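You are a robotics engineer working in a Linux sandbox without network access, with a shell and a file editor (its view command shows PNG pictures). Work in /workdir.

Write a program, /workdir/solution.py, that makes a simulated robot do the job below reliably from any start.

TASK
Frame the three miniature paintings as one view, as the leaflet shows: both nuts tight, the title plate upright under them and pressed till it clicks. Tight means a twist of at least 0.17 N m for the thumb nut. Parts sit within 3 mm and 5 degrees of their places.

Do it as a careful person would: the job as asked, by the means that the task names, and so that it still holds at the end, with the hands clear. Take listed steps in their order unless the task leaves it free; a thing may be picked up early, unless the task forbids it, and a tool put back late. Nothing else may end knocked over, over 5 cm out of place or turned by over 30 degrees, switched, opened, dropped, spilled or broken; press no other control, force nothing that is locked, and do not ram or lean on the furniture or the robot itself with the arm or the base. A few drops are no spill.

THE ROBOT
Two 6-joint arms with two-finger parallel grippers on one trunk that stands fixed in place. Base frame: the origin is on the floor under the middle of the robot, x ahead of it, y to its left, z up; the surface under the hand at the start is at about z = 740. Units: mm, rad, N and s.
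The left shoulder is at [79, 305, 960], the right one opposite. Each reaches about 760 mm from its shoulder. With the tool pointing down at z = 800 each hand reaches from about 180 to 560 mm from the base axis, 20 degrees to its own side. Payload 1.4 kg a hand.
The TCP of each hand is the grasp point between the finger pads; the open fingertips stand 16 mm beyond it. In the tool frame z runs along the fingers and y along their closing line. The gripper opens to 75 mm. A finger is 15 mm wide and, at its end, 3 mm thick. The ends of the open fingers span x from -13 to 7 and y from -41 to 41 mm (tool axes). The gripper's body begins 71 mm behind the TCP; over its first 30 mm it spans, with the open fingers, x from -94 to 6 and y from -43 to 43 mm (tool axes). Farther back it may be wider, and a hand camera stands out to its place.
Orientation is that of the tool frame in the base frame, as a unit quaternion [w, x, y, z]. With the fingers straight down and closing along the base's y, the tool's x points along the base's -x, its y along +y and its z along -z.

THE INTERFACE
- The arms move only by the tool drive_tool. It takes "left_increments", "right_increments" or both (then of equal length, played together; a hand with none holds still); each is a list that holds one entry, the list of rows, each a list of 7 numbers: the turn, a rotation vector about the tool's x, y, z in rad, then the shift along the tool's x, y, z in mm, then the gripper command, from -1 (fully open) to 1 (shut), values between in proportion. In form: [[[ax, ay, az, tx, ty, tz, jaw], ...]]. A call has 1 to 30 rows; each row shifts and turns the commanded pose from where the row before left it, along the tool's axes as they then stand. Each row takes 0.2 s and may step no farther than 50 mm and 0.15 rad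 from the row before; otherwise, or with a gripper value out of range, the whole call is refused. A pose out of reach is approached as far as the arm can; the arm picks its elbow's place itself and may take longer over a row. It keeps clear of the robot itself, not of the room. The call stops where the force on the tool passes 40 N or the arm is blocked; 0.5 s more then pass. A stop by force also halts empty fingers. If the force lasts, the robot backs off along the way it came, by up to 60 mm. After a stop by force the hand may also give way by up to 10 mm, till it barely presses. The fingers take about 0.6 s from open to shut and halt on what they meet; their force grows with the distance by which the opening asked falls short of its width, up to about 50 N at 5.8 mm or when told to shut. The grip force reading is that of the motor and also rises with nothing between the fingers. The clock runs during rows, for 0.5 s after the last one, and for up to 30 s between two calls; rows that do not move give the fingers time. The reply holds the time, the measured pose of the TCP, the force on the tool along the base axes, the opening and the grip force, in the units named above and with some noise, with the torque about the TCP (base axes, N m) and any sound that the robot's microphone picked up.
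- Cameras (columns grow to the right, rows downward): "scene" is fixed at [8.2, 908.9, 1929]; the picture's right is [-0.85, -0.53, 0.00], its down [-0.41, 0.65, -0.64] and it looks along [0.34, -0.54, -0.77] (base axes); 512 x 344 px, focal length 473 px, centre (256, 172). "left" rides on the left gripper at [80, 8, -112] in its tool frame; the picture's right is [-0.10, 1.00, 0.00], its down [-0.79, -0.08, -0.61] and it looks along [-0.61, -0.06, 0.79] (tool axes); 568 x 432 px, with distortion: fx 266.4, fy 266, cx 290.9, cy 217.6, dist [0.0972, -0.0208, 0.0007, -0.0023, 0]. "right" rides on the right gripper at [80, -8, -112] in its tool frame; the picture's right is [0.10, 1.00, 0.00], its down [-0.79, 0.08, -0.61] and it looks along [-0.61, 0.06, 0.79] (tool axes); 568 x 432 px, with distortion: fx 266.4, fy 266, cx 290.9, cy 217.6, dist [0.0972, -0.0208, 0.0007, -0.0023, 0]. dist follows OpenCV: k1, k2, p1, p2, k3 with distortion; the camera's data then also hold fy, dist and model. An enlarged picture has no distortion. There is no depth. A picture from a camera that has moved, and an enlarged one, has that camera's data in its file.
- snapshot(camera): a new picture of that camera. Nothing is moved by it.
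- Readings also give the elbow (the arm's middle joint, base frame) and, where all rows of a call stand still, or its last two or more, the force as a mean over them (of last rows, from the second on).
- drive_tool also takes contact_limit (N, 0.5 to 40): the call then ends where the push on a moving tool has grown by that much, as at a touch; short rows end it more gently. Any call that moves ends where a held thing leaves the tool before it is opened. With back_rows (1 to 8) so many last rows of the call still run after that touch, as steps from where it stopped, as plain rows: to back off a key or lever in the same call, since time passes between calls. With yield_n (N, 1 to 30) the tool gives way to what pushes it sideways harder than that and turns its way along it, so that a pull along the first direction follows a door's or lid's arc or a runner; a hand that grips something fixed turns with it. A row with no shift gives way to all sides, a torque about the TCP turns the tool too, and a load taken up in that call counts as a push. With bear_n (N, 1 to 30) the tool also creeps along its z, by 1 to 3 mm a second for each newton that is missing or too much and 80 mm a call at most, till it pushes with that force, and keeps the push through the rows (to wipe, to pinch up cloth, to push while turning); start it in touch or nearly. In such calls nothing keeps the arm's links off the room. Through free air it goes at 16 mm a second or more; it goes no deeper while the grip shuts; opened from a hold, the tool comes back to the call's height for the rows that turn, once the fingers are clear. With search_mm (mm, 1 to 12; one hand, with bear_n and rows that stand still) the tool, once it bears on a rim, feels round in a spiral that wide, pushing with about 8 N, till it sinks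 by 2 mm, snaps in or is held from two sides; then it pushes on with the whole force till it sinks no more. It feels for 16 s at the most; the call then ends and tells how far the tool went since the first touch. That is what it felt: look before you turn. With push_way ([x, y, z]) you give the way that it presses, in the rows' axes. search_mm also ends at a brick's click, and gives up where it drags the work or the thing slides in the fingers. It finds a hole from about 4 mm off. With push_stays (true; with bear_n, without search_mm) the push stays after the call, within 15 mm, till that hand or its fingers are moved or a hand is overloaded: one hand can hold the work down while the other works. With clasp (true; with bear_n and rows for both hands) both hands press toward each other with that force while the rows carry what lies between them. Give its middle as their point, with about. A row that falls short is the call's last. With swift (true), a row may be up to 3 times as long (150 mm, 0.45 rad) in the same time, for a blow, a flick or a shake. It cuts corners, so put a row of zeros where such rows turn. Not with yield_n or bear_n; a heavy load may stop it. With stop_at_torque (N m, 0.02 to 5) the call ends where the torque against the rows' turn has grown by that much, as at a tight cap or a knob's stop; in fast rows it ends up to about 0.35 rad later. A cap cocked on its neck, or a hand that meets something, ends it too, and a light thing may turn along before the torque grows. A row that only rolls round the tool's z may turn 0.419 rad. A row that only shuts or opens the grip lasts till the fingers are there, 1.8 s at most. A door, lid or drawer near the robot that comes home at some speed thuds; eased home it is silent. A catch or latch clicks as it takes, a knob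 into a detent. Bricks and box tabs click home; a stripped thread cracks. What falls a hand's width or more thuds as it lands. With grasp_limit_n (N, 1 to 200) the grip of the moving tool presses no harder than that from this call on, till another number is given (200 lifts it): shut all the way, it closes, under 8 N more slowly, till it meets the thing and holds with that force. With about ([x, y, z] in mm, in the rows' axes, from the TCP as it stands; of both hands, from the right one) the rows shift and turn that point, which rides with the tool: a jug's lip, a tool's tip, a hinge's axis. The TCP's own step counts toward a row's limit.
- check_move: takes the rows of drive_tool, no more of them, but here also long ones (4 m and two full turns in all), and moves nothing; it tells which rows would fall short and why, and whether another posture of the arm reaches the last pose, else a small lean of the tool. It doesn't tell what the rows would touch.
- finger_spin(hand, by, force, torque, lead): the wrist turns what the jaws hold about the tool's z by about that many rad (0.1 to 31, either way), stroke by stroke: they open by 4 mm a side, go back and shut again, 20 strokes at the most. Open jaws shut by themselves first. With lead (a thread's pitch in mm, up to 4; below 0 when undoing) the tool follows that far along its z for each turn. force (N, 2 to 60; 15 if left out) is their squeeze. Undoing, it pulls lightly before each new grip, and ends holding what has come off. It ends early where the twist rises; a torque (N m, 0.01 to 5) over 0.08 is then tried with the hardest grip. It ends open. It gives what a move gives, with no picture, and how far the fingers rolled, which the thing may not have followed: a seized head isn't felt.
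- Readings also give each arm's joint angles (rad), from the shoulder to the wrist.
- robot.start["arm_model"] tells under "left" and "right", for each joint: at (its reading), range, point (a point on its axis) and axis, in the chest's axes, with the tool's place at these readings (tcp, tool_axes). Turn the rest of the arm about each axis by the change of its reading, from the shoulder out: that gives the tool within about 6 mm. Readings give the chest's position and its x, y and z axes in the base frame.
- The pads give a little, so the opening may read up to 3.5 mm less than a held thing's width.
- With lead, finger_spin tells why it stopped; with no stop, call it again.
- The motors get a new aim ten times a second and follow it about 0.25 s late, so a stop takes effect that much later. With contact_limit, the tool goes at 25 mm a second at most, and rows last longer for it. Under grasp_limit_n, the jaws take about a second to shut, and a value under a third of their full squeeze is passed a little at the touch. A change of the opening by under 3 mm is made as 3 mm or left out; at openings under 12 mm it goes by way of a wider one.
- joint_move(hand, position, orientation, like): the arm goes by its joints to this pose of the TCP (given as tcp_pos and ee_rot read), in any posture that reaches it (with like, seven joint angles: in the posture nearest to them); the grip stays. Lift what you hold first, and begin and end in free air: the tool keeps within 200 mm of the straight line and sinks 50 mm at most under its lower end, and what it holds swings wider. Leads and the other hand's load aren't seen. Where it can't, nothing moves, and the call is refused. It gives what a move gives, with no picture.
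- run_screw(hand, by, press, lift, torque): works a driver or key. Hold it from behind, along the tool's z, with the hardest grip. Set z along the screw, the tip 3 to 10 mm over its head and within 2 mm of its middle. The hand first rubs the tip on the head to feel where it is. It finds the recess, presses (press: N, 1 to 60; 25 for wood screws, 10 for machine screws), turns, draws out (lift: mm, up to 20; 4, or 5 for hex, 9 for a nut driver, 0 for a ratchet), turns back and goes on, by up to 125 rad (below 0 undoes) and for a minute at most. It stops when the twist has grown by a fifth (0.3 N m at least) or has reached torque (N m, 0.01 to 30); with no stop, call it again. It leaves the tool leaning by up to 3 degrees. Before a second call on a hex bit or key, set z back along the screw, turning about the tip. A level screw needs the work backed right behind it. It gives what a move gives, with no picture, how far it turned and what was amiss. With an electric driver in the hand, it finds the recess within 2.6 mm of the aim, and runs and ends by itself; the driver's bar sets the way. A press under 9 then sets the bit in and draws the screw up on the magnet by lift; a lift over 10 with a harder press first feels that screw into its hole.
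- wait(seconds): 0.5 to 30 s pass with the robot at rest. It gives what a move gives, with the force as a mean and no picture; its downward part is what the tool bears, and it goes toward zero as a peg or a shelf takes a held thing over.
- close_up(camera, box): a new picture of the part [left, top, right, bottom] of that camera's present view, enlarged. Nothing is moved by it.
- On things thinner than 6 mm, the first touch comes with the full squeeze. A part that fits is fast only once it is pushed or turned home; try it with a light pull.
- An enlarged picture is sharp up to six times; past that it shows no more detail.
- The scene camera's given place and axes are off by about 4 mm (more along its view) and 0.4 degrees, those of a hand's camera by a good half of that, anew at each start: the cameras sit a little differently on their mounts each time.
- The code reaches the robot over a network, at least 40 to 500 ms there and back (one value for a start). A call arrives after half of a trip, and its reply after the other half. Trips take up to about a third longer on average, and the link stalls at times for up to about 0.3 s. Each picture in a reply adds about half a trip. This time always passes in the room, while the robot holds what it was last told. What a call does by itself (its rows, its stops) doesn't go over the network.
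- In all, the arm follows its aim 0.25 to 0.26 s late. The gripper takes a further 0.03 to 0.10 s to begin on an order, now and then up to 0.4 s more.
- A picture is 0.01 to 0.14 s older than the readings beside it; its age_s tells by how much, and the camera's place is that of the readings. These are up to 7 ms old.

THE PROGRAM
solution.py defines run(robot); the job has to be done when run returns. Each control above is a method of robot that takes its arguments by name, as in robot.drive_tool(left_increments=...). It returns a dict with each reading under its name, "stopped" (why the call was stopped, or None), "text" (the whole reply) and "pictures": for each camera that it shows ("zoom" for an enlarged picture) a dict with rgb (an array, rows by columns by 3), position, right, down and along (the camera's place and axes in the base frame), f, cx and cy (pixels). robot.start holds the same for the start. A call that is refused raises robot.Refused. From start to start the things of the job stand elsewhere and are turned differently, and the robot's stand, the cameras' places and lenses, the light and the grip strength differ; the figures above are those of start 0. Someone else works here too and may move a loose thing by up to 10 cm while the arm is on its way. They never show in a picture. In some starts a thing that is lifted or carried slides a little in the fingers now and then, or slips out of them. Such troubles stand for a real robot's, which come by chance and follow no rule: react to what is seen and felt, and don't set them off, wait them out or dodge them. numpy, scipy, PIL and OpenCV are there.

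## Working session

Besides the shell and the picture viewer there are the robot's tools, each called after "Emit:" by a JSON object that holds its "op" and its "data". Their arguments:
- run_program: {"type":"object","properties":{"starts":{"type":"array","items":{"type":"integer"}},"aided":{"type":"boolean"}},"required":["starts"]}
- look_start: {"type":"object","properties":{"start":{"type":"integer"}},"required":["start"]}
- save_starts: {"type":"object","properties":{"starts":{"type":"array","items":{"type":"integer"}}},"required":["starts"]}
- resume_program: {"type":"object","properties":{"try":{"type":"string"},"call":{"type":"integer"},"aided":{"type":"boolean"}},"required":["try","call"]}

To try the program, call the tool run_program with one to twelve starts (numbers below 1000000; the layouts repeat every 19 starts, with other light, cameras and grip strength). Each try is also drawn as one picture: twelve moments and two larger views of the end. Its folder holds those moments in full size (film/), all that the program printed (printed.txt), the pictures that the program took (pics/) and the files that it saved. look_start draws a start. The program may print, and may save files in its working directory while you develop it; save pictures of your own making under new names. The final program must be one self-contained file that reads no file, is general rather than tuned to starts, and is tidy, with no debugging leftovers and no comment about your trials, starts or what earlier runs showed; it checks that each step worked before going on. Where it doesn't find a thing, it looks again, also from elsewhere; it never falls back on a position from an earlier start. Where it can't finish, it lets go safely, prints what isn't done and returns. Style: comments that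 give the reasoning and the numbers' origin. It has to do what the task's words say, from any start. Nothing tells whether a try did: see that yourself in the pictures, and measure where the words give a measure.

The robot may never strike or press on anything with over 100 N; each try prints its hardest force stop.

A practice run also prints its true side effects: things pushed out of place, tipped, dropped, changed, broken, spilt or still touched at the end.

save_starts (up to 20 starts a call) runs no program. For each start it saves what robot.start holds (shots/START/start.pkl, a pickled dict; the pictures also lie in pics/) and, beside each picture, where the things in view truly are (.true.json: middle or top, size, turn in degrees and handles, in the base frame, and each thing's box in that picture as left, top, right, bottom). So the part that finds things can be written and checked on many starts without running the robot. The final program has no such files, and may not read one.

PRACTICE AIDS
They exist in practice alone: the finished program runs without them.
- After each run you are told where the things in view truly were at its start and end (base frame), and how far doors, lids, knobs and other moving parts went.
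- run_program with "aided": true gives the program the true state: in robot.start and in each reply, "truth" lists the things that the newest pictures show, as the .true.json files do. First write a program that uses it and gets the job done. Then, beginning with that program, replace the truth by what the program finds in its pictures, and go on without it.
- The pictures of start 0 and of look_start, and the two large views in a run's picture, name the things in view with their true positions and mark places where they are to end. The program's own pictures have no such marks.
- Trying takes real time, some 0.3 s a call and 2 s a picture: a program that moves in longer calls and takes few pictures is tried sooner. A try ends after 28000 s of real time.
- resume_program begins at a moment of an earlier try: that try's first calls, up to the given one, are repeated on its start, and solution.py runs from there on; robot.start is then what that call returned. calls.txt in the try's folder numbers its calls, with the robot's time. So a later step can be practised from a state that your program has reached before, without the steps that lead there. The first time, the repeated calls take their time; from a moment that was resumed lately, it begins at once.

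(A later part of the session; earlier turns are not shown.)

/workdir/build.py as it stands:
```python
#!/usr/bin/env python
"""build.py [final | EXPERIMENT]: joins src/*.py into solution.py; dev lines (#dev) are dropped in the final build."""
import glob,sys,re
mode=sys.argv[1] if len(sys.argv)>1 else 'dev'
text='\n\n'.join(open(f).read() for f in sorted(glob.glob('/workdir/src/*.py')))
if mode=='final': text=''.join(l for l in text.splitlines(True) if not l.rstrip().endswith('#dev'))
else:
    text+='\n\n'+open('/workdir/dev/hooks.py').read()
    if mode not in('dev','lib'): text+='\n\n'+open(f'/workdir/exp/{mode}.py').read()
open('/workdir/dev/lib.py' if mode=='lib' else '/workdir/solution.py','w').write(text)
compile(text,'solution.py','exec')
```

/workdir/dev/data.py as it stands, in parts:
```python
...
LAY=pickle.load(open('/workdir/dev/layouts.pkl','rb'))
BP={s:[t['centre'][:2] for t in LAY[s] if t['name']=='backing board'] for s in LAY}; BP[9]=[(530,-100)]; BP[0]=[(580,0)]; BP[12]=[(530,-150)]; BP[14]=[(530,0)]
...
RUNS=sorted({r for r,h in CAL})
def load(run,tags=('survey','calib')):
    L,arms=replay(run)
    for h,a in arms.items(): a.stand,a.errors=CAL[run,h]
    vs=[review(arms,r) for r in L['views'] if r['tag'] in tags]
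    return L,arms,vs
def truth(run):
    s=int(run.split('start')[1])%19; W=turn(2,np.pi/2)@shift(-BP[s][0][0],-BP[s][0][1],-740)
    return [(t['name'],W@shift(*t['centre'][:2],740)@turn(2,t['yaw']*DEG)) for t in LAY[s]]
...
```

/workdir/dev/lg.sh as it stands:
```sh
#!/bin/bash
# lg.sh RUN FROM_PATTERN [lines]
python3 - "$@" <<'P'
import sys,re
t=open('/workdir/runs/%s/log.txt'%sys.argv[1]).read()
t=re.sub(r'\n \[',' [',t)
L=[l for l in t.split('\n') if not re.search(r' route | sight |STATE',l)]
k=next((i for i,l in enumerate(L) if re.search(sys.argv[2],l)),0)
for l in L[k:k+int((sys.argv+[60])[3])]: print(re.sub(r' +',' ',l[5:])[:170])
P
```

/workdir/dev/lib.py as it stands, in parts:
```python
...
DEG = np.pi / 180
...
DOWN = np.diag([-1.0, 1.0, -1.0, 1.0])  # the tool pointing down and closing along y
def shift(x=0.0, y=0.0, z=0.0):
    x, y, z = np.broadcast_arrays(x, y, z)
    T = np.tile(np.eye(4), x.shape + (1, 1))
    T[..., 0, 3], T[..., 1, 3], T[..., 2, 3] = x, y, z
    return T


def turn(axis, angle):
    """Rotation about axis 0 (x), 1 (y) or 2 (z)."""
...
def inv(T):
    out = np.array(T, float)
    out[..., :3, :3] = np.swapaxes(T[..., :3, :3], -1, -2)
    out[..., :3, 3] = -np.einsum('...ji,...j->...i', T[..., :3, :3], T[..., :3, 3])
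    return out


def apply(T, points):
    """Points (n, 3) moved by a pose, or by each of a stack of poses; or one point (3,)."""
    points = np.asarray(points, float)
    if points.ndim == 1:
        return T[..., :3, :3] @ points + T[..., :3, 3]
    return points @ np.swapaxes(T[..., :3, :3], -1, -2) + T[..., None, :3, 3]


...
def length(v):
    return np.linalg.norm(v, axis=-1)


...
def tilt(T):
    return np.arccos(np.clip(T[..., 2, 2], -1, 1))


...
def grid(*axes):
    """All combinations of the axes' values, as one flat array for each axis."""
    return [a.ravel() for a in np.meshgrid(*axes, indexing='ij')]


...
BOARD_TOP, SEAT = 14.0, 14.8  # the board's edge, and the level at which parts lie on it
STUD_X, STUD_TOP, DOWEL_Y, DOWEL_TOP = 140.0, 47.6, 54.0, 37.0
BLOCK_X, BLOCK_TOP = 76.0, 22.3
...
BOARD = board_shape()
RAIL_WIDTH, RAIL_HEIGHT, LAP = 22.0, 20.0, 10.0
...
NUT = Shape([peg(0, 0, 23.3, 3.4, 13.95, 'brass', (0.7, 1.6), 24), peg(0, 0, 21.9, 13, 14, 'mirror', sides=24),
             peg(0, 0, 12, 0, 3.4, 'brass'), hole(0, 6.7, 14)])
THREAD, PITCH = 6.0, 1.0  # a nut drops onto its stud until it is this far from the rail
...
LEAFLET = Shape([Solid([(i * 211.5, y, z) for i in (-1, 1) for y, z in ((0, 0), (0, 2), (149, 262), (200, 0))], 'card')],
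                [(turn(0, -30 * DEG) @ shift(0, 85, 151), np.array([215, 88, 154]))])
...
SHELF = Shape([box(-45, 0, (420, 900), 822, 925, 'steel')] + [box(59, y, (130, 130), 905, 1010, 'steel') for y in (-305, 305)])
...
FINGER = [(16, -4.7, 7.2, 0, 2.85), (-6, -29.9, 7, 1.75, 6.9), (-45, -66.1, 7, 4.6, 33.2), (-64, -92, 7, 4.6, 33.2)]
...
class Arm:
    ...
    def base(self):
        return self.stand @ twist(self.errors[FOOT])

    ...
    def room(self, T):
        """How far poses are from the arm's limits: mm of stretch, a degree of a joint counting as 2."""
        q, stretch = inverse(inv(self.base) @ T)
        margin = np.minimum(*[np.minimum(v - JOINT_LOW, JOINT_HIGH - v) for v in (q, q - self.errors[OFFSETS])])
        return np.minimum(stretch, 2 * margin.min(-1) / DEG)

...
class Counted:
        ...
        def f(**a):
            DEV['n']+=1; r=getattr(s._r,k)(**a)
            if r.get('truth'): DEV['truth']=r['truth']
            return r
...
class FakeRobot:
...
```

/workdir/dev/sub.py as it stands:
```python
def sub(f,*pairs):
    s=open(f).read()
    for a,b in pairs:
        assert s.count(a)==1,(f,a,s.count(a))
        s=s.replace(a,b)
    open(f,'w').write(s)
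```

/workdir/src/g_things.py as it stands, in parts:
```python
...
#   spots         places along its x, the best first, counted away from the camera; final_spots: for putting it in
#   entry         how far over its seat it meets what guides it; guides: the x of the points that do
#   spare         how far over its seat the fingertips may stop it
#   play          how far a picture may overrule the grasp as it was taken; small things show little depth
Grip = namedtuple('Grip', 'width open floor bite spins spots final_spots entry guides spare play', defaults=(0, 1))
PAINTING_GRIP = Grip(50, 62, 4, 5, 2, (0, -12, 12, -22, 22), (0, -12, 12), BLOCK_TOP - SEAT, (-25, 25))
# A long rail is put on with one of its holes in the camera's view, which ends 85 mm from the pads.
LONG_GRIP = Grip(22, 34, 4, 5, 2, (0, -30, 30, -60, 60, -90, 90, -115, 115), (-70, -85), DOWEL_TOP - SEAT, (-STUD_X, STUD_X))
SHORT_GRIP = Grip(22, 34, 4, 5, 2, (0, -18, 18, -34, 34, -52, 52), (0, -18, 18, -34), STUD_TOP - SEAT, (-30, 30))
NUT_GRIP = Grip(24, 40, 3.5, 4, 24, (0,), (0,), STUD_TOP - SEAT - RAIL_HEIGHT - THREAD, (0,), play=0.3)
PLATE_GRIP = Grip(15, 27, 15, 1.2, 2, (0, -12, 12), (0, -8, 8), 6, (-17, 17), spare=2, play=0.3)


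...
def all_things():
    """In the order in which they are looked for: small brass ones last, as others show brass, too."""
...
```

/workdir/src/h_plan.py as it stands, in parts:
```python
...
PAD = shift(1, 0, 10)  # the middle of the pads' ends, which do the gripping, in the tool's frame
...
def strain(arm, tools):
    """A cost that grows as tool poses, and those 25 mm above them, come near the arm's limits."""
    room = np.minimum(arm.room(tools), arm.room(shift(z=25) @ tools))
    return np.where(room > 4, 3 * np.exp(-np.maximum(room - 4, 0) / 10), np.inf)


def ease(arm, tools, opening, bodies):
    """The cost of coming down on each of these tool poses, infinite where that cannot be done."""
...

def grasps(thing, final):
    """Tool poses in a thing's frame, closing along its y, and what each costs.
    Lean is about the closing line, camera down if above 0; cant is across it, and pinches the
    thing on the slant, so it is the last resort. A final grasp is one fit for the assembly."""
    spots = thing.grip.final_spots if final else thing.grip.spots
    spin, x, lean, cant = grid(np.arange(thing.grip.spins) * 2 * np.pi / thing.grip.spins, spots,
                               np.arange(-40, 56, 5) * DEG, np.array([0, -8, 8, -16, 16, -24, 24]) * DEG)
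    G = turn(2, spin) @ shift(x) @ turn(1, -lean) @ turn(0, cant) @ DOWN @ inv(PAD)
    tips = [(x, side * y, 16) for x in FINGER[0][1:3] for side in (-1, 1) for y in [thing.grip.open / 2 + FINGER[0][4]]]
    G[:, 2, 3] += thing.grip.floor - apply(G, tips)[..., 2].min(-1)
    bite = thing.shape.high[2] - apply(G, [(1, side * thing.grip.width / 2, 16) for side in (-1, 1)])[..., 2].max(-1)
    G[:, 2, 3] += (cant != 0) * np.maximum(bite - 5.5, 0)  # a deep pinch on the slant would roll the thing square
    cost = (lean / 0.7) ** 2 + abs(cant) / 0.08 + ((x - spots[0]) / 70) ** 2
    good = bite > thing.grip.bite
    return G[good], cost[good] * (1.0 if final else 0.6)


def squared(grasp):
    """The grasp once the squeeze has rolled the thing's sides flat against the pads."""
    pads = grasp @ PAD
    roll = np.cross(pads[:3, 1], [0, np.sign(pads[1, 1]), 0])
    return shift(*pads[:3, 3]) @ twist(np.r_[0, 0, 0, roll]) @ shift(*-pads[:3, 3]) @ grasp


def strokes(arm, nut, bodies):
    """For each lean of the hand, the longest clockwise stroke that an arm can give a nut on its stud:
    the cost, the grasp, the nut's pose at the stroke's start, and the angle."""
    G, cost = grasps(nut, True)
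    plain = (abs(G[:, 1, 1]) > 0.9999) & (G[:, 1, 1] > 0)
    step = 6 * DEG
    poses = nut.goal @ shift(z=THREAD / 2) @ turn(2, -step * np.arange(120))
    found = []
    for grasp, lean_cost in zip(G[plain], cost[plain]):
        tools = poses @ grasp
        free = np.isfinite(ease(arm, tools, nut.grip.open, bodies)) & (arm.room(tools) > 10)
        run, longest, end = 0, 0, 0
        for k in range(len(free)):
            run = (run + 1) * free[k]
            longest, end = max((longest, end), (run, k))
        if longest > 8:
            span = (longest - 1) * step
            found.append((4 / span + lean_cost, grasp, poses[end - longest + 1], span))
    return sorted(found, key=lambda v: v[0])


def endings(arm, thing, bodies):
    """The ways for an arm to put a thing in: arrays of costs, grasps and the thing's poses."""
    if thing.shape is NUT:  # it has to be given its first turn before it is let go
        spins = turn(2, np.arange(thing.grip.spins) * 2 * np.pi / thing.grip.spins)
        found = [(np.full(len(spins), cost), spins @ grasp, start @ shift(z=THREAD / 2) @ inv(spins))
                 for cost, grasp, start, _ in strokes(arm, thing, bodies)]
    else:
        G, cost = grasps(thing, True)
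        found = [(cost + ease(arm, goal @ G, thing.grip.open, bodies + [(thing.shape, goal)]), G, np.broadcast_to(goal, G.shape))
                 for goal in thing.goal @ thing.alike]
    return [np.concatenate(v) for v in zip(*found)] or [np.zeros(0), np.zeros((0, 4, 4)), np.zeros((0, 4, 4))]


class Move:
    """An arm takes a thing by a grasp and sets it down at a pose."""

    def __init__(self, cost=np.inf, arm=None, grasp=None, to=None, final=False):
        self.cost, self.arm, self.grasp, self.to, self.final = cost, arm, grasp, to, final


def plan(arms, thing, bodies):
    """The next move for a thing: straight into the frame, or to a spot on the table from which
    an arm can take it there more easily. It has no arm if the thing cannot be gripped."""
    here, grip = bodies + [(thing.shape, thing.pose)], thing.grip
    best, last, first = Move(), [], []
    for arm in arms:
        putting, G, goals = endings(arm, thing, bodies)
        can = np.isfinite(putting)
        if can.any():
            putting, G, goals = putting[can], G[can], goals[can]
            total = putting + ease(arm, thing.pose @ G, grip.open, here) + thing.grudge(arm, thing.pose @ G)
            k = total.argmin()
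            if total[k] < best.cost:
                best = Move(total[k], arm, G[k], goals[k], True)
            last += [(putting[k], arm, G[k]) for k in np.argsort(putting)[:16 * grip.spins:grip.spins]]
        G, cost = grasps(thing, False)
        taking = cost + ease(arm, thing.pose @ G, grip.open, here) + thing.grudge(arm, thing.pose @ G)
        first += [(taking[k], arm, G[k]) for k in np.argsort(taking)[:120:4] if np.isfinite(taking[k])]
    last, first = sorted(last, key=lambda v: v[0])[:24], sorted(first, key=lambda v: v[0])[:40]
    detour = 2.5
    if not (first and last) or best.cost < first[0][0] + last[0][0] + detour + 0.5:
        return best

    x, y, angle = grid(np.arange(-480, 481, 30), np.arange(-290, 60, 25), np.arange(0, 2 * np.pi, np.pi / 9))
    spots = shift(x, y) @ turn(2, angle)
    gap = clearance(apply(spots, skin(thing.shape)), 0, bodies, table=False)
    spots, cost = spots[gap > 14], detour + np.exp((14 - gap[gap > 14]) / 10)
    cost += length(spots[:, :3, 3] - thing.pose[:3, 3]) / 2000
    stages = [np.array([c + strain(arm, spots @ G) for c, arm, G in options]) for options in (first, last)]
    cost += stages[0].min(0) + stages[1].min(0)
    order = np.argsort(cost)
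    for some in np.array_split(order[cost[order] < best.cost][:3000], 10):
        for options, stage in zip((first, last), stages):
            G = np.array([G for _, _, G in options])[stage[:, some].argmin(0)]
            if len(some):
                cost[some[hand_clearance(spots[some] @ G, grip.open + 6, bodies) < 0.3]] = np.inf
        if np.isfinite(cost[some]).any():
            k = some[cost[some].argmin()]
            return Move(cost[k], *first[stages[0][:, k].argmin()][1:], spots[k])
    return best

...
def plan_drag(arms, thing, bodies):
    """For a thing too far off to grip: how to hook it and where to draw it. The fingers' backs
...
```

```bash
cd /workdir && ./build.py lib && cat > /tmp/q1.py <<'E'
from data import *
for s in sorted(LAY):
    print(s,BP[s],len(LAY[s]),' '.join('%s(%.0f,%.0f,%.0f)'%(''.join(w[0] for w in t['name'].split()),*t['centre'][:2],t['yaw']) for t in LAY[s] if 'board' not in t['name']))
print([t['name'] for t in LAY[1]])
F=pickle.load(open('dev/found.pkl','rb')); print(RUNS)
E
cp /tmp/q1.py dev/q1.py; ./py dev/q1.py; cat py; grep -n -B6 -A3 'left the tool' runs/028_start40/log.txt | cut -c1-200; grep -l 'left the tool' runs/*/log.txt
```

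```text
0 [(580, 0)] 11 mp(445,426,-34) mp(363,-283,96) mp(550,334,70) mlfr(751,-395,118) lfr(709,356,92) sfr(418,218,-27) sfr(534,-269,-13) tn(583,247,166) tn(449,527,-96) tp(570,-381,-92) pr(570,-381,-92)
1 [[480.0, -150.0]] 13 mp(496,177,128) mp(329,-387,-122) mp(286,35,93) mlfr(636,-600,165) lfr(581,272,92) sfr(784,187,116) sfr(702,-459,-129) tn(462,382,-116) tn(563,66,-12) tp(511,-467,-85) pr(511,-467,-85) l(786,-147,-93)
2 [[530.0, -100.0]] 12 mp(481,230,11) mp(700,-247,114) mp(320,52,-130) mlfr(762,-480,-93) lfr(734,266,-42) sfr(560,195,-100) sfr(446,-357,2) tn(583,369,-173) tn(576,322,32) tp(355,-464,-67) pr(355,-464,-67)
3 [[480.0, -200.0]] 12 mp(316,83,-46) mp(261,-303,16) mp(349,-44,-142) mlfr(705,-630,-94) lfr(599,240,81) sfr(760,166,-95) sfr(471,-496,155) tn(480,75,138) tn(497,147,106) tp(348,-496,-57) pr(348,-496,-57)
4 [[530.0, -200.0]] 12 mp(557,217,-175) mp(400,-404,-108) mp(486,53,-2) mlfr(756,-561,-106) lfr(461,297,-174) sfr(310,208,33) sfr(275,-400,52) tn(584,86,3) tn(472,-5,-85) tp(513,-594,-63) pr(513,-594,-63)
5 [[530.0, -100.0]] 12 mp(426,232,179) mp(400,-374,-107) mp(359,361,-173) mlfr(765,-482,-32) lfr(721,393,176) sfr(521,164,-175) sfr(439,-289,-10) tn(750,340,74) tn(540,329,-103) tp(507,-393,-97) pr(507,-393,-97)
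6 [[480.0, -50.0]] 12 mp(297,70,145) mp(250,-362,68) mp(612,150,4) mlfr(528,-493,87) lfr(694,397,-99) sfr(577,326,-80) sfr(617,-408,-108) tn(299,359,-127) tn(339,239,-166) tp(469,-352,-94) pr(469,-352,-94)
7 [[480.0, -200.0]] 13 mp(341,-60,-127) mp(337,-261,-37) mp(383,50,-148) mlfr(598,-677,-62) lfr(679,174,64) sfr(322,144,-5) sfr(531,-462,5) tn(627,-79,29) tn(515,102,-77) tp(312,-541,-74) pr(312,-541,-74) l(795,-272,-93)
8 [[530.0, -50.0]] 11 mp(348,-10,94) mp(351,-269,-65) mp(498,444,-86) mlfr(669,-456,-95) lfr(635,344,99) sfr(766,260,-107) sfr(566,-373,-97) tn(559,236,-118) tn(407,358,2) tp(487,-431,-68)
9 [(530, -100)] 10 mp(400,322,-42) mp(455,-509,11) mp(589,366,-114) mlfr(680,-460,-93) lfr(792,241,-147) sfr(355,-114,-104) sfr(564,-380,78) tn(476,151,4) tp(467,-351,-123) pr(467,-351,-123)
10 [[480.0, -50.0]] 12 mp(512,320,44) mp(350,-286,121) mp(526,169,-25) mlfr(596,-544,162) lfr(612,56,92) sfr(413,440,-62) sfr(651,-308,69) tn(617,259,-53) tn(504,438,81) tp(452,-303,-90) pr(452,-303,-90)
11 [[480.0, -150.0]] 12 mp(410,359,-61) mp(580,-600,160) mp(330,252,-89) mlfr(698,-541,-105) lfr(579,211,-90) sfr(303,88,147) sfr(512,-424,67) tn(530,252,-21) tn(692,131,-174) tp(336,-430,-118) pr(336,-430,-118)
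12 [(530, -150)] 11 mp(361,202,139) mp(376,-240,-46) mp(515,79,87) mlfr(730,-525,-121) lfr(756,267,113) sfr(603,245,163) sfr(545,-405,88) tn(511,331,50) tn(413,345,-32) tp(537,-527,-128) pr(537,-527,-128)
13 [[480.0, -200.0]] 11 mp(487,291,-164) mp(280,-267,-52) mlfr(553,-666,-78) lfr(586,124,-85) sfr(514,74,-84) sfr(289,-550,-120) tn(348,-154,23) tn(384,24,-121) tp(427,-492,-93) pr(427,-492,-93)
14 [(530, 0)] 11 mp(568,374,163) mp(517,-219,-153) mp(380,-80,-151) mlfr(702,-407,84) lfr(713,401,121) sfr(674,3,87) sfr(328,-254,70) tn(388,169,-34) tn(536,236,33) tp(488,-317,-107) pr(488,-317,-107)
15 [[480.0, -200.0]] 12 mp(373,78,-53) mp(518,-558,-18) mp(360,210,71) mlfr(596,-537,-90) lfr(527,268,90) sfr(250,11,-136) sfr(297,-461,146) tn(461,32,-99) tn(474,211,-16) tp(473,-446,-95) pr(473,-446,-95)
16 [[480.0, -150.0]] 11 mp(358,162,-121) mp(382,-380,141) mp(282,-40,-125) mlfr(590,-591,-86) lfr(699,207,-80) sfr(462,105,-55) sfr(310,-265,-90) tn(464,221,-92) tn(562,200,173) tp(482,-412,-99)
17 [[480.0, 0.0]] 12 mp(530,231,144) mp(704,-375,-145) mp(728,360,178) mlfr(545,-342,-101) lfr(535,457,-92) sfr(384,240,27) sfr(312,-275,-82) tn(467,328,87) tn(419,402,-41) tp(455,-307,-97) pr(455,-307,-97)
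18 [[480.0, -100.0]] 12 mp(464,267,30) mp(306,-228,70) mp(661,181,100) mlfr(573,-570,-3) lfr(572,292,-78) sfr(321,106,-63) sfr(248,-396,-83) tn(539,97,159) tn(749,261,83) tp(529,-401,-72) pr(529,-401,-72)
['miniature painting', 'miniature painting', 'miniature painting', 'marked long frame rail', 'long frame rail', 'short frame rail', 'short frame rail', 'thumb nut', 'thumb nut', 'title plate', 'backing board', 'plate rest', 'leaflet']
['011_start19', '011_start20', '011_start21', '011_start22', '011_start23', '011_start24', '011_start25', '011_start26', '011_start27', '011_start28', '012_start31', '012_start33']
#!/bin/bash
cd /workdir; PYTHONPATH=/workdir/dev:/workdir:$PYTHONPATH exec python "$@"
187- 374 #156 route 0 0 16.9
188- 378 #158 look plain rail 0.59 116 [0.3 -1.0 -0.4 | 0.2 0.1 -0.1]
189- 380 #159 arrive [-0.29  1.82  4.47] 1.8
190- 381 #160 arrive [-0.1  -2.12 -1.87] 2.1
191- 382 #161 arrive [ 0.05  0.21 -0.19] 0.2
192- 385 #163 gripped plain rail 21.3 [ 0.65  0.99 -1.07]
193: 387 #164 STOP left stopped in row 6 (left hand): the held thing left the tool; the commanded pose is now the measured one
194: 387 #164 TEXT ['stopped in row 6 (left hand): the held thing left the tool; the commanded pose is now the measured one']
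195- 387 #164 SETBACK the plain rail slipped out
196- 387 #164 STATE setback
197- 389 #167 route 0 0 28.0
--
751-2076 #606 PLAN marked rail ('left', True, '1.2', '[-89.9 0.0 21.2 | 180.0 35.0 180.0]', '[0.0 -54.0 14.8 | 0.0 0.0 0.0]')
752-2076 #606 route 0 0 8.5
753-2078 #608 look marked rail 0.54 123 [1.4 0.3 -0.9 | 0.2 0.2 -0.3]
754-2081 #609 arrive [1.17 1.85 4.37] 2.2
755-2083 #610 arrive [ 0.01 -0.64  0.18] 0.6
756-2086 #612 gripped marked rail 21.3 [ 0.35  1.21 -1.03]
757:2089 #613 STOP left stopped in row 6 (left hand): the held thing left the tool; the commanded pose is now the measured one
758:2089 #613 TEXT ['stopped in row 6 (left hand): the held thing left the tool; the commanded pose is now the measured one']
759-2089 #613 SETBACK the marked rail slipped out
760-2089 #613 STATE setback
761-2092 #616 route 0 0 28.0
runs/024_start15/log.txt
runs/028_start40/log.txt
```

```bash
cd /workdir && cp -r src /tmp/src_028 && mkdir -p bak && cp -r src bak/src_028 && cat dev/sub.py && cat > /tmp/e1.py <<'E'
from sub import sub
sub('src/g_things.py',
("""#   entry         how far over its seat it meets what guides it; guides: the x of the points that do
#   spare         how far over its seat the fingertips may stop it
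#   play          how far a picture may overrule the grasp as it was taken; small things show little depth
Grip = namedtuple('Grip', 'width open floor bite spins spots final_spots entry guides spare play', defaults=(0, 1))
PAINTING_GRIP = Grip(50, 62, 4, 5, 2, (0, -12, 12, -22, 22), (0, -12, 12), BLOCK_TOP - SEAT, (-25, 25))
# A long rail is put on with one of its holes in the camera's view, which ends 85 mm from the pads.
LONG_GRIP = Grip(22, 34, 4, 5, 2, (0, -30, 30, -60, 60, -90, 90, -115, 115), (-70, -85), DOWEL_TOP - SEAT, (-STUD_X, STUD_X))
SHORT_GRIP = Grip(22, 34, 4, 5, 2, (0, -18, 18, -34, 34, -52, 52), (0, -18, 18, -34), STUD_TOP - SEAT, (-30, 30))
NUT_GRIP = Grip(24, 40, 3.5, 4, 24, (0,), (0,), STUD_TOP - SEAT - RAIL_HEIGHT - THREAD, (0,), play=0.3)
PLATE_GRIP = Grip(15, 27, 15, 1.2, 2, (0, -12, 12), (0, -8, 8), 6, (-17, 17), spare=2, play=0.3)
""","""#   cant          how far (degrees) the hand may tip across it to take it
#   roll          how far it may be tipped that way while it is put in, by the play of its guides
#   entry         how far over its seat it meets what guides it; guides: the x of the points that do
#   play          how far a picture may overrule the grasp as it was taken; small things show little depth
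Grip = namedtuple('Grip', 'width open floor bite spins spots final_spots cant roll entry guides play', defaults=(1,))
PAINTING_GRIP = Grip(50, 62, 4, 5, 2, (0, -12, 12, -22, 22), (0, -12, 12), 6, 12, BLOCK_TOP - SEAT, (-25, 25))
# A long rail is put on with one of its holes in the camera's view, which ends 85 mm from the pads.
LONG_GRIP = Grip(22, 34, 4, 7, 2, (0, -30, 30, -60, 60, -90, 90, -115, 115), (-70, -85, -105), 16, 12, DOWEL_TOP - SEAT, (-STUD_X, STUD_X))
SHORT_GRIP = Grip(22, 34, 4, 7, 2, (0, -18, 18, -34, 34, -52, 52), (0, -18, 18, -34), 16, 0, STUD_TOP - SEAT, (-30, 30))
NUT_GRIP = Grip(24, 40, 3.5, 4, 24, (0,), (0,), 0, 0, STUD_TOP - SEAT - RAIL_HEIGHT - THREAD, (0,), 0.3)
PLATE_GRIP = Grip(15, 27, 15, 1.2, 2, (0, -12, 12), (0, -8, 8), 0, 8, 6, (-17, 17), 0.3)
"""))
s=open('src/h_plan.py').read()
a,b=s.index('def grasps('),s.index('def strokes(')
s=s[:a]+'''def grasps(thing, final):
    """Tool poses in a thing's frame, closing along its y, and what each costs. Lean is about the
    closing line, camera down if above 0; cant is about the thing's x, and gives a shallower bite.
    A final grasp is one fit for the assembly."""
    grip = thing.grip
    spots = grip.final_spots if final else grip.spots
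    spin, x, lean, cant = grid(np.arange(grip.spins) * 2 * np.pi / grip.spins, spots, np.arange(-40, 56, 5) * DEG,
                               np.unique(np.linspace(-1, 1, 5) * grip.cant) * DEG)
    G = turn(2, spin) @ shift(x) @ turn(0, cant) @ turn(1, -lean) @ DOWN @ inv(PAD)
    tips = [(x, side * (grip.open / 2 + FINGER[0][4]), 16) for x in FINGER[0][1:3] for side in (-1, 1)]
    G[:, 2, 3] += grip.floor - 6 * abs(cant) - apply(G, tips)[..., 2].min(-1)
    bite = thing.shape.high[2] - apply(G, [(1, side * grip.width / 2, 16) for side in (-1, 1)])[..., 2].max(-1)
    cost = (lean / 0.7) ** 2 + abs(cant) * grip.width / 2 + ((x - spots[0]) / 70) ** 2
    good = bite > grip.bite
    return G[good], cost[good] * (1.0 if final else 0.6)


def squared(thing, G):
    """Grasps once the squeeze has rolled the thing flat against the pads, about the top edge that
    the higher finger meets."""
    cant = np.arctan(G[..., 2, 1] / G[..., 1, 1]) * (thing.grip.cant > 0)
    edge = shift(0, np.sign(cant) * thing.grip.width / 2, thing.shape.high[2])
    G = edge @ turn(0, -cant) @ inv(edge) @ G
    G[..., 1, 3] *= cant == 0
    return G


'''+s[b:]
s=s.replace("plain = (abs(G[:, 1, 1]) > 0.9999) & (G[:, 1, 1] > 0)","plain = G[:, 1, 1] > 0.9999")
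a,b=s.index('def endings('),s.index('class Move')
s=s[:a]+'''def endings(arm, thing, held, bodies):
    """For each way of holding a thing: the cost of putting it in, and the pose in which it is put.
    A hand that closes along the line of its reach gets out farther by tipping the thing."""
    grip = thing.grip
    share = np.linspace(-1, 1, 9) if grip.roll else np.zeros(1)
    roll, foot = share * grip.roll * DEG, shift(z=2 + 10 * (grip is PLATE_GRIP))
    rolled = shift(z=abs(np.sin(roll)) * grip.width / 2) @ foot @ turn(0, roll) @ inv(foot)
    goals = (thing.goal @ thing.alike[:, None] @ rolled).reshape(-1, 4, 4)
    cost = np.tile(abs(share) + 5 * share ** 2, len(thing.alike))[:, None] + np.array([ease(arm, goal @ held, grip.open, bodies) for goal in goals])
    return cost.min(0), goals[cost.argmin(0)]


def final_grasps(arm, thing, bodies):
    """The ways for an arm to put a thing in: arrays of costs, grasps and the thing's poses."""
    if thing.shape is NUT:  # it has to be given its first turn before it is let go
        spins = turn(2, np.arange(thing.grip.spins) * 2 * np.pi / thing.grip.spins)
        found = [(np.full(len(spins), cost), spins @ grasp, start @ shift(z=THREAD / 2) @ inv(spins))
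                 for cost, grasp, start, _ in strokes(arm, thing, bodies)]
        return [np.concatenate(v) for v in zip(*found)] or [np.zeros(0), np.zeros((0, 4, 4)), np.zeros((0, 4, 4))]
    G, cost = grasps(thing, True)
    putting, goals = endings(arm, thing, squared(thing, G), bodies)
    return cost + putting, G, goals


'''+s[b:]
s=s.replace("putting, G, goals = endings(arm, thing, bodies)","putting, G, goals = final_grasps(arm, thing, bodies)")
s=s.replace("""    last, first = sorted(last""","""    first = [(cost, arm, G, squared(thing, G)) for cost, arm, G in first]
    last, first = sorted(last""") if 0 else s
s=s.replace("""    if not (first and last) or best.cost < first[0][0] + last[0][0] + detour + 0.5:
        return best
""","""    if thing.grip is PLATE_GRIP or not (first and last) or best.cost < first[0][0] + last[0][0] + detour + 0.5:
        return best  # the plate cannot be set down on its pins
""")
s=s.replace("""    stages = [np.array([c + strain(arm, spots @ G) for c, arm, G in options]) for options in (first, last)]
""","""    held = [(c, arm, squared(thing, G)) for c, arm, G in first]
    stages = [np.array([c + strain(arm, spots @ G) for c, arm, G in options]) for options in (held, last)]
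""").replace("for options, stage in zip((first, last), stages):","for options, stage in zip((held, last), stages):")
open('src/h_plan.py','w').write(s)
E
./py /tmp/e1.py; cat > dev/p2.py <<'E'
from data import *
ORDER=['yellow painting','blue painting','green painting','plain rail','marked rail','left rail','right rail','left nut','right nut','plate']
def gs(m,x):
    R=m.grasp@PAD; can=np.arctan(R[2,1]/R[1,1])/DEG*(x.grip.cant>0); le=np.arctan2(-R[2,0],-R[2,2])/DEG
    held=squared(x,m.grasp)
    return '%s%.1f(x%.0f l%.0f%s%s)'%(m.arm.name[0],m.cost,R[0,3],-le,' c%.0f'%can if abs(can)>1 else '',' ROLL%.0f/%.0f'%(tilt(m.to)/DEG,m.arm.room(m.to@held)) if tilt(m.to)>.01 else '')
def setup(s):
    start=pickle.load(open(f'/workdir/shots/{s}/start.pkl','rb')); arms=[Arm(FakeRobot(start),h) for h in('left','right')]
    W=turn(2,np.pi/2)@shift(-BP[s][0][0],-BP[s][0][1],-740)
    for a in arms: a.stand=W@a.foot
    T=truth('start%d'%s); th=all_things(); g=lambda n:[p for k,p in T if k==n]
    P=g('miniature painting')
    for n,p in zip(ORDER[:3],P+[shift(-300,-150)]): th[n].pose=p
    th['plain rail'].pose=g('long frame rail')[0]; th['marked rail'].pose=g('marked long frame rail')[0]
    for k,n in(('rail','short frame rail'),('nut','thumb nut')):
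        v=sorted(g(n)+[shift(-250,-250)]*(len(g(n))<2),key=lambda p:p[0,3]); th['left '+k].pose,th['right '+k].pose=v
    th['plate'].pose=g('title plate')[0]
    a=arms[0]; return arms,th,[(BOARD,np.eye(4)),(LEAFLET,shift(0,205)),(SHELF,a.base@inv(a.foot))]
if __name__=='__main__':
  for s in map(int,sys.argv[1:] or range(19)):
    arms,th,fixed=setup(s); out=[]; t=time.time()
    for n in ORDER:
        x=th[n]; B=fixed+[(o.shape,o.pose) for o in th.values() if o is not x]; q=n[0]+n.split()[-1][0]+':'
        for i in range(4):
            m=plan(arms,x,B)
            if m.arm is None:
                m=plan_drag(arms,x,B)
                if m.arm is None: q+='NONE'; break
                q+='DRAG(%.1f %.0fmm)>'%(m.cost,length((m.to-x.pose)[:3,3])); x.pose=m.to; continue
            q+=gs(m,x); x.pose=m.to
            if m.final: break
            q+='>'
        x.pose=x.goal; out+=[q]
    print(s,' '.join(out),'%.0fs'%(time.time()-t),flush=True)
E
./build.py lib && (./py dev/p2.py 0 1 2 3 4 5 6 7 8 9 > /tmp/o1 2>&1 & ./py dev/p2.py 10 11 12 13 14 15 16 17 18 > /tmp/o2 2>&1; wait; cat /tmp/o1 /tmp/o2)
```

```text
def sub(f,*pairs):
    s=open(f).read()
    for a,b in pairs:
        assert s.count(a)==1,(f,a,s.count(a))
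        s=s.replace(a,b)
    open(f,'w').write(s)
0 yp:l2.3(x-12 l-40 ROLL3/25) bp:r2.7(x0 l35 ROLL3/14) gp:l4.7(x-12 l-10)>r1.8(x0 l20 ROLL3/19) pr:DRAG(4.6 102mm)>l13.9(x0 l0 c-8)>r9.5(x-105 l-45 ROLL12/14) mr:r9.9(x115 l20 c-16)>r0.6(x85 l-20) lr:l0.6(x-18 l-20) rr:r0.6(x-18 l-20) ln:l2.4(x0 l-25) rn:l5.2(x0 l-20)>r2.4(x0 l-25) pp:r5.9(x8 l-20 ROLL4/19) 10s
1 yp:l3.0(x0 l-5)>r0.3(x0 l-10) bp:r0.2(x0 l0) gp:r0.2(x0 l0) pr:l4.0(x0 l0 c-8)>r0.3(x-70 l-5) mr:r0.8(x85 l-30) lr:DRAG(5.2 162mm)>l1.3(x18 l-35) rr:DRAG(3.5 102mm)>r1.6(x18 l-40) ln:l1.8(x0 l-15) rn:r3.1(x0 l-40) pp:r0.6(x-8 l15) 13s
2 yp:l1.4(x-12 l-40) bp:DRAG(4.4 114mm)>r1.0(x12 l-30) gp:r0.3(x0 l-10) pr:l4.3(x-105 l-45 ROLL6/21) mr:DRAG(6.8 162mm)>r2.7(x-85 l-15 c8) lr:l1.2(x-18 l-20) rr:r0.3(x0 l-10) ln:l2.2(x0 l-25) rn:l4.1(x0 l-20)>r1.2(x0 l0) pp:r0.5(x8 l15) 9s
3 yp:r0.2(x0 l-5) bp:r0.3(x12 l10) gp:r0.2(x0 l0) pr:l4.3(x0 l-5 c-8)>r0.2(x-70 l-5) mr:DRAG(5.6 150mm)>r2.3(x-85 l-40) lr:DRAG(5.6 162mm)>l2.9(x-18 l-25 c8) rr:r0.2(x0 l-5) ln:r2.5(x0 l-40) rn:r1.8(x0 l-25) pp:r0.1(x0 l5) 13s
4 yp:l3.3(x12 l-15)>r0.4(x12 l10) bp:r0.3(x0 l5) gp:r0.9(x-12 l-25) pr:l4.3(x0 l0)>r1.6(x-85 l-10 ROLL3/22) mr:DRAG(26.9 138mm)>DRAG(16.3 30mm)>r5.1(x-85 l-15 c16) lr:r1.6(x18 l-40) rr:r0.3(x0 l-10) ln:l3.4(x0 l-40) rn:r1.4(x-0 l-15) pp:r1.1(x-8 l-20) 18s
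5 yp:l3.6(x0 l0)>r1.0(x12 l-30) bp:r0.6(x12 l10) gp:l3.0(x0 l0)>r0.3(x0 l0) pr:l4.1(x105 l-45 ROLL6/21) mr:r1.8(x-105 l-40) lr:l0.6(x18 l-20) rr:r0.3(x-18 l-5) ln:DRAG(2.7 30mm)>l5.7(x-0 l-45) rn:l3.9(x0 l0)>r1.2(x0 l0) pp:r0.1(x0 l-5) 10s
6 yp:l2.2(x-12 l15) bp:r0.9(x12 l-20) gp:l1.5(x-12 l-40) pr:DRAG(5.1 54mm)>l4.1(x85 l-35 c8) mr:r0.3(x70 l-5) lr:l1.2(x0 l-5) rr:r3.5(x0 l0 c16) ln:l1.1(x0 l0) rn:r2.2(x0 l-35) pp:r0.1(x0 l0) 9s
7 yp:r0.2(x0 l0) bp:r0.3(x0 l5) gp:r0.3(x0 l-10) pr:DRAG(3.2 66mm)>l4.7(x0 l20 c-8)>r0.2(x70 l0) mr:r1.2(x-85 l-35) lr:r0.7(x0 l-15) rr:r0.3(x-18 l-10) ln:r2.3(x0 l-35) rn:r2.4(x0 l-35) pp:r0.1(x0 l5) 14s
8 yp:l2.0(x-12 l10) bp:r1.0(x12 l20) gp:l3.2(x0 l0)>r0.4(x12 l10) pr:l7.2(x0 l0 c-16)>r2.2(x85 l-35 ROLL3/23) mr:DRAG(3.7 78mm)>r2.7(x70 l10 c8) lr:DRAG(5.0 150mm)>l2.6(x18 l-25 c8) rr:r0.9(x0 l-10) ln:l1.3(x0 l-10) rn:l4.0(x0 l-15)>r1.2(x0 l-5) pp:r2.2(x8 l5) 13s
9 yp:l1.4(x-12 l-40) bp:r0.8(x12 l0) gp:l3.4(x12 l-25)>r0.3(x0 l5) pr:l7.9(x105 l-45 c8 ROLL6/21) mr:DRAG(4.0 78mm)>r2.7(x-70 l-15 c8) lr:l0.6(x-18 l-20) rr:r0.8(x0 l-10) ln:l2.2(x0 l-25) rn:r1.3(x0 l0) pp:r0.1(x0 l-5) 9s
10 yp:l0.4(x-12 l-15) bp:r0.3(x12 l-10) gp:l1.5(x-12 l-40) pr:l3.2(x85 l-35 c-8) mr:r0.4(x85 l-15) lr:l0.3(x0 l-10) rr:r3.9(x0 l0 c-16) ln:l1.1(x0 l0) rn:l4.2(x0 l-25)>r1.1(x0 l0) pp:r0.1(x0 l0) 7s
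11 yp:l1.0(x-12 l-30) bp:r1.0(x12 l-35) gp:r1.3(x12 l-40) pr:l4.0(x-85 l-45 c8) mr:DRAG(4.1 150mm)>r1.8(x-70 l0 c8) lr:r0.4(x-18 l-15) rr:r0.2(x0 l0) ln:l1.8(x-0 l-15) rn:l5.0(x0 l-45)>r1.1(x0 l5) pp:r0.1(x0 l0) 10s
12 yp:l3.3(x0 l0)>r0.7(x12 l-20) bp:r0.3(x12 l5) gp:r2.9(x-12 l-35) pr:DRAG(6.6 78mm)>l7.4(x30 l20 c-16)>r1.7(x85 l-20 ROLL3/23) mr:DRAG(19.3 126mm)>r4.0(x70 l-10 c16) lr:l0.8(x18 l-25) rr:r0.4(x0 l-10) ln:l2.7(x-0 l-30) rn:l3.9(x0 l0)>r1.2(x0 l0) pp:r1.1(x8 l15) 13s
13 yp:l3.0(x0 l0)>r0.2(x0 l0) bp:r0.3(x0 l5) gp:r0.3(x0 l-10) pr:l3.4(x-105 l-45 ROLL3/18) mr:r1.0(x-85 l-30) lr:l0.8(x-18 l-25) rr:r0.2(x0 l0) ln:r1.2(x-0 l-5) rn:r1.1(x-0 l5) pp:r0.1(x0 l5) 9s
14 yp:l3.4(x0 l-10) bp:r1.2(x12 l-35) gp:r0.7(x12 l-20) pr:DRAG(2.8 114mm)>l2.6(x85 l-45 ROLL3/26) mr:DRAG(2.6 150mm)>r0.5(x70 l-5) lr:DRAG(21.7 30mm)>DRAG(18.9 30mm)>DRAG(17.4 30mm)>DRAG(17.5 30mm)> rr:r0.4(x0 l-15) ln:l1.2(x-0 l-5) rn:r1.9(x0 l-30) pp:r0.4(x8 l-20) 22s
15 yp:r0.3(x0 l-10) bp:r0.9(x-12 l-15) gp:r1.1(x-12 l-30) pr:l2.9(x0 l0)>r0.2(x70 l0) mr:r2.6(x-85 l-25 c8) lr:l0.8(x-18 l-25) rr:r0.2(x0 l0) ln:l2.5(x-0 l-30) rn:r1.4(x-0 l5) pp:r0.2(x0 l5) 11s
16 yp:r0.6(x12 l-20) bp:r0.2(x0 l0) gp:r0.2(x0 l0) pr:DRAG(5.1 126mm)>l2.6(x-85 l-45) mr:r1.9(x-85 l-45) lr:l0.5(x-18 l-15) rr:r0.2(x0 l0) ln:l1.8(x-0 l-15) rn:l4.0(x0 l-20)>r1.2(x0 l5) pp:r0.1(x0 l0) 11s
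17 yp:l2.5(x-12 l-5) bp:DRAG(2.0 30mm)>r3.1(x12 l-40) gp:l5.3(x22 l-40)>r0.3(x0 l-5) pr:l0.8(x85 l-25) mr:r0.2(x70 l0) lr:l0.2(x0 l-5) rr:r0.2(x0 l-5) ln:l1.1(x0 l0) rn:l3.6(x0 l-45) pp:r0.2(x0 l-10) 9s
18 yp:l0.7(x-12 l-25) bp:r0.6(x12 l15) gp:DRAG(16.1 30mm)>DRAG(15.8 30mm)>NONE pr:l1.8(x-85 l-40) mr:r0.4(x-85 l-15) lr:l0.3(x-18 l-10) rr:r0.2(x0 l0) ln:DRAG(2.7 30mm)>l3.8(x-0 l-45) rn:l4.0(x0 l-20)>r1.1(x0 l0) pp:r1.3(x-8 l15) 13s
```

```bash
cd /workdir && ls runs/029_start42 runs/029_start42/pics | head -30; for r in 029_start42 029_start45 030_start42 030_start45 028_start44 028_start42; do echo $r; dev/lg.sh $r 'PLAN plate' 400 | grep -E 'look|gripped|held|TRIAL' | head -9 | cut -c1-150; done
```

```text
runs/029_start42:
calls.txt
film
film.png
fits
log.pkl
log.txt
pics
printed.txt
solution.py
start.pkl
state

runs/029_start42/pics:
000_left.json
000_left.png
000_right.json
000_right.png
000_scene.json
000_scene.png
004_left.json
004_left.png
006_left.json
006_left.png
008_left.json
008_left.png
011_left.json
011_left.png
013_left.json
013_left.png
029_start42
#45 look right nut 0.65 137 [0.9 0.0 -3.3 | 0.1 0.6 1.9]
#49 gripped right nut 22.8 [-0.17 -0.61 0.16]
#52 held 0.76 111 4 0.3 [-0.1 0.0 0.5 | -0.2 -0.8 0.1]
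#56 held 0.77 111 4 0.3 [-0.4 0.4 0.3 | -0.2 -0.7 0.1]
#59 held 0.77 111 4 0.3 [-0.4 0.4 0.3 | -0.2 -0.8 0.1]
#62 held 0.77 111 4 0.3 [-0.4 0.3 0.4 | -0.2 -0.8 0.1]
#67 TRIAL right nut right peck [1.5 0. ] land [ 1.5 -0.37 8.17] end [ 0.58 -0.17 5.45] --
#70 TRIAL right nut right h4 [1.5 0. ] land [ 1.14 0.63 10.13] end [3.05 1.33 5.29] --
#74 TRIAL right nut right h6 [1.5 0. ] land [ 0.82 -0.71 5.56] end [1.38 0.29 5.41] --
029_start45
#82 look plate 0.47 92 [1.1 -1.4 -2.6 | 1.8 -0.2 0.8]
#86 gripped plate 14.1 [-0.85 -1.74 -0.03]
#89 held 0.68 47 4 0.3 [0.0 0.8 0.7 | -0.1 1.3 -0.6]
#92 held 0.68 50 4 3 [1.4 1.9 -0.9 | -0.6 -0.5 -0.0]
#95 held 0.63 48 4 3 [3.9 1.8 -4.1 | -1.3 -4.6 -0.1]
#98 held 0.55 44 4 3 [0.7 2.1 -0.1 | 0.6 0.4 0.8]
#105 TRIAL plate right peck [1.5 0. ] land [2.72 0.44 9.02] end [ 3.11 -1.68 3.09] --
#109 TRIAL plate right h4 [1.5 0. ] land [ 1.18 -0.25 7.21] end [2.26 1.57 1.29] IN
#113 TRIAL plate right h6 [1.5 0. ] land [1.26 0.23 9.68] end [3.9 0.43 0.67] IN
030_start42
#45 look right nut 0.67 141 [0.6 0.2 -3.2 | 0.1 0.6 0.7]
#49 gripped right nut 22.7 [-0.09 -1.33 -0.3 ]
#52 held 0.77 110 4 0.3 [-0.7 0.3 1.0 | -0.6 -0.5 -0.0]
#57 held 0.77 111 4 0.3 [-0.8 0.5 0.9 | -0.7 -0.5 -0.1]
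#61 held 0.80 113 4 0.3 [-0.6 0.4 1.0 | -0.7 -0.6 -0.1]
#64 held 0.79 109 4 0.3 [-0.8 0.5 0.9 | -0.7 -0.6 -0.1]
#68 TRIAL right nut right 5 5 [2. 0.] land [2.31 1.23 6.67] end [1.06 2.15 4.57] 17.9s [-8.3 0.7 7.4]
#69 TRIAL still [1.14 3.02 5.47] [-2.9 -0.6 7. ]
#70 held 0.77 109 4 0.3 [-1.0 0.5 0.8 | -0.5 -0.5 -0.0]
030_start45
#103 look plate 0.52 90 [0.8 -0.8 -2.5 | 1.7 -0.3 1.6]
#108 gripped plate 14.1 [-0.59 -0.99 -0.1 ]
#111 held 0.64 46 4 0.3 [-0.4 0.9 0.1 | -0.1 1.1 -0.5]
#116 held 0.65 52 4 3 [0.8 2.0 -1.4 | -0.6 -0.6 0.2]
#119 held 0.66 56 4 3 [0.9 2.0 -1.4 | -0.9 -0.5 0.0]
#124 held 0.68 50 4 0.3 [-0.4 1.5 0.3 | -0.0 1.2 -0.7]
#129 TRIAL plate right 5 5 [2. 0.] land [0.66 0.87 4.83] end [2.2 2.95 2.25] 17.9s [0.6 2.2 7.3]
#130 TRIAL still [2.2 2.95 2.25] [1. 1.9 6.7]
#131 held 0.69 57 4 3 [0.6 2.0 -1.2 | -1.1 -0.3 0.0]
028_start44
#478 look plate 0.70 128 [1.3 0.8 0.4 | 0.1 -0.3 0.2]
#483 gripped plate 13.8 [ 0.86 0.65 -0.21]
#486 held 0.80 42 4 0.3 [-1.1 0.4 -0.3 | -0.0 -2.0 0.3]
#491 held 0.74 40 4 0.3 [-1.3 0.4 -0.6 | 0.0 -1.9 0.4]
#496 held 0.74 40 4 0.3 [-1.3 0.3 -0.6 | 0.0 -2.0 0.3]
028_start42
#1130 look plate 0.58 114 [3.6 0.1 -3.7 | 1.3 -0.1 -0.2]
#1136 gripped plate 13.7 [-0.26 -0.56 -0.43]
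#1139 held 0.62 38 4 3 [4.4 0.3 -1.9 | -1.6 -0.4 -0.3]
#1143 held 0.65 41 4 0.3 [1.2 0.4 0.4 | -0.1 1.0 -0.2]
#1148 held 0.68 42 4 0.3 [0.6 0.3 0.8 | -0.1 1.2 -0.2]
#1153 held 0.66 40 4 0.3 [0.6 0.3 0.8 | -0.0 1.2 -0.2]
#1161 held 0.61 36 4 0.3 [-0.1 0.2 1.3 | -0.2 1.5 0.1]
#1164 held 0.68 39 4 3 [4.3 0.2 -2.0 | -1.3 -0.4 -0.6]
#1167 held 0.59 37 4 0.3 [1.0 0.3 0.5 | -0.0 1.1 -0.2]
```

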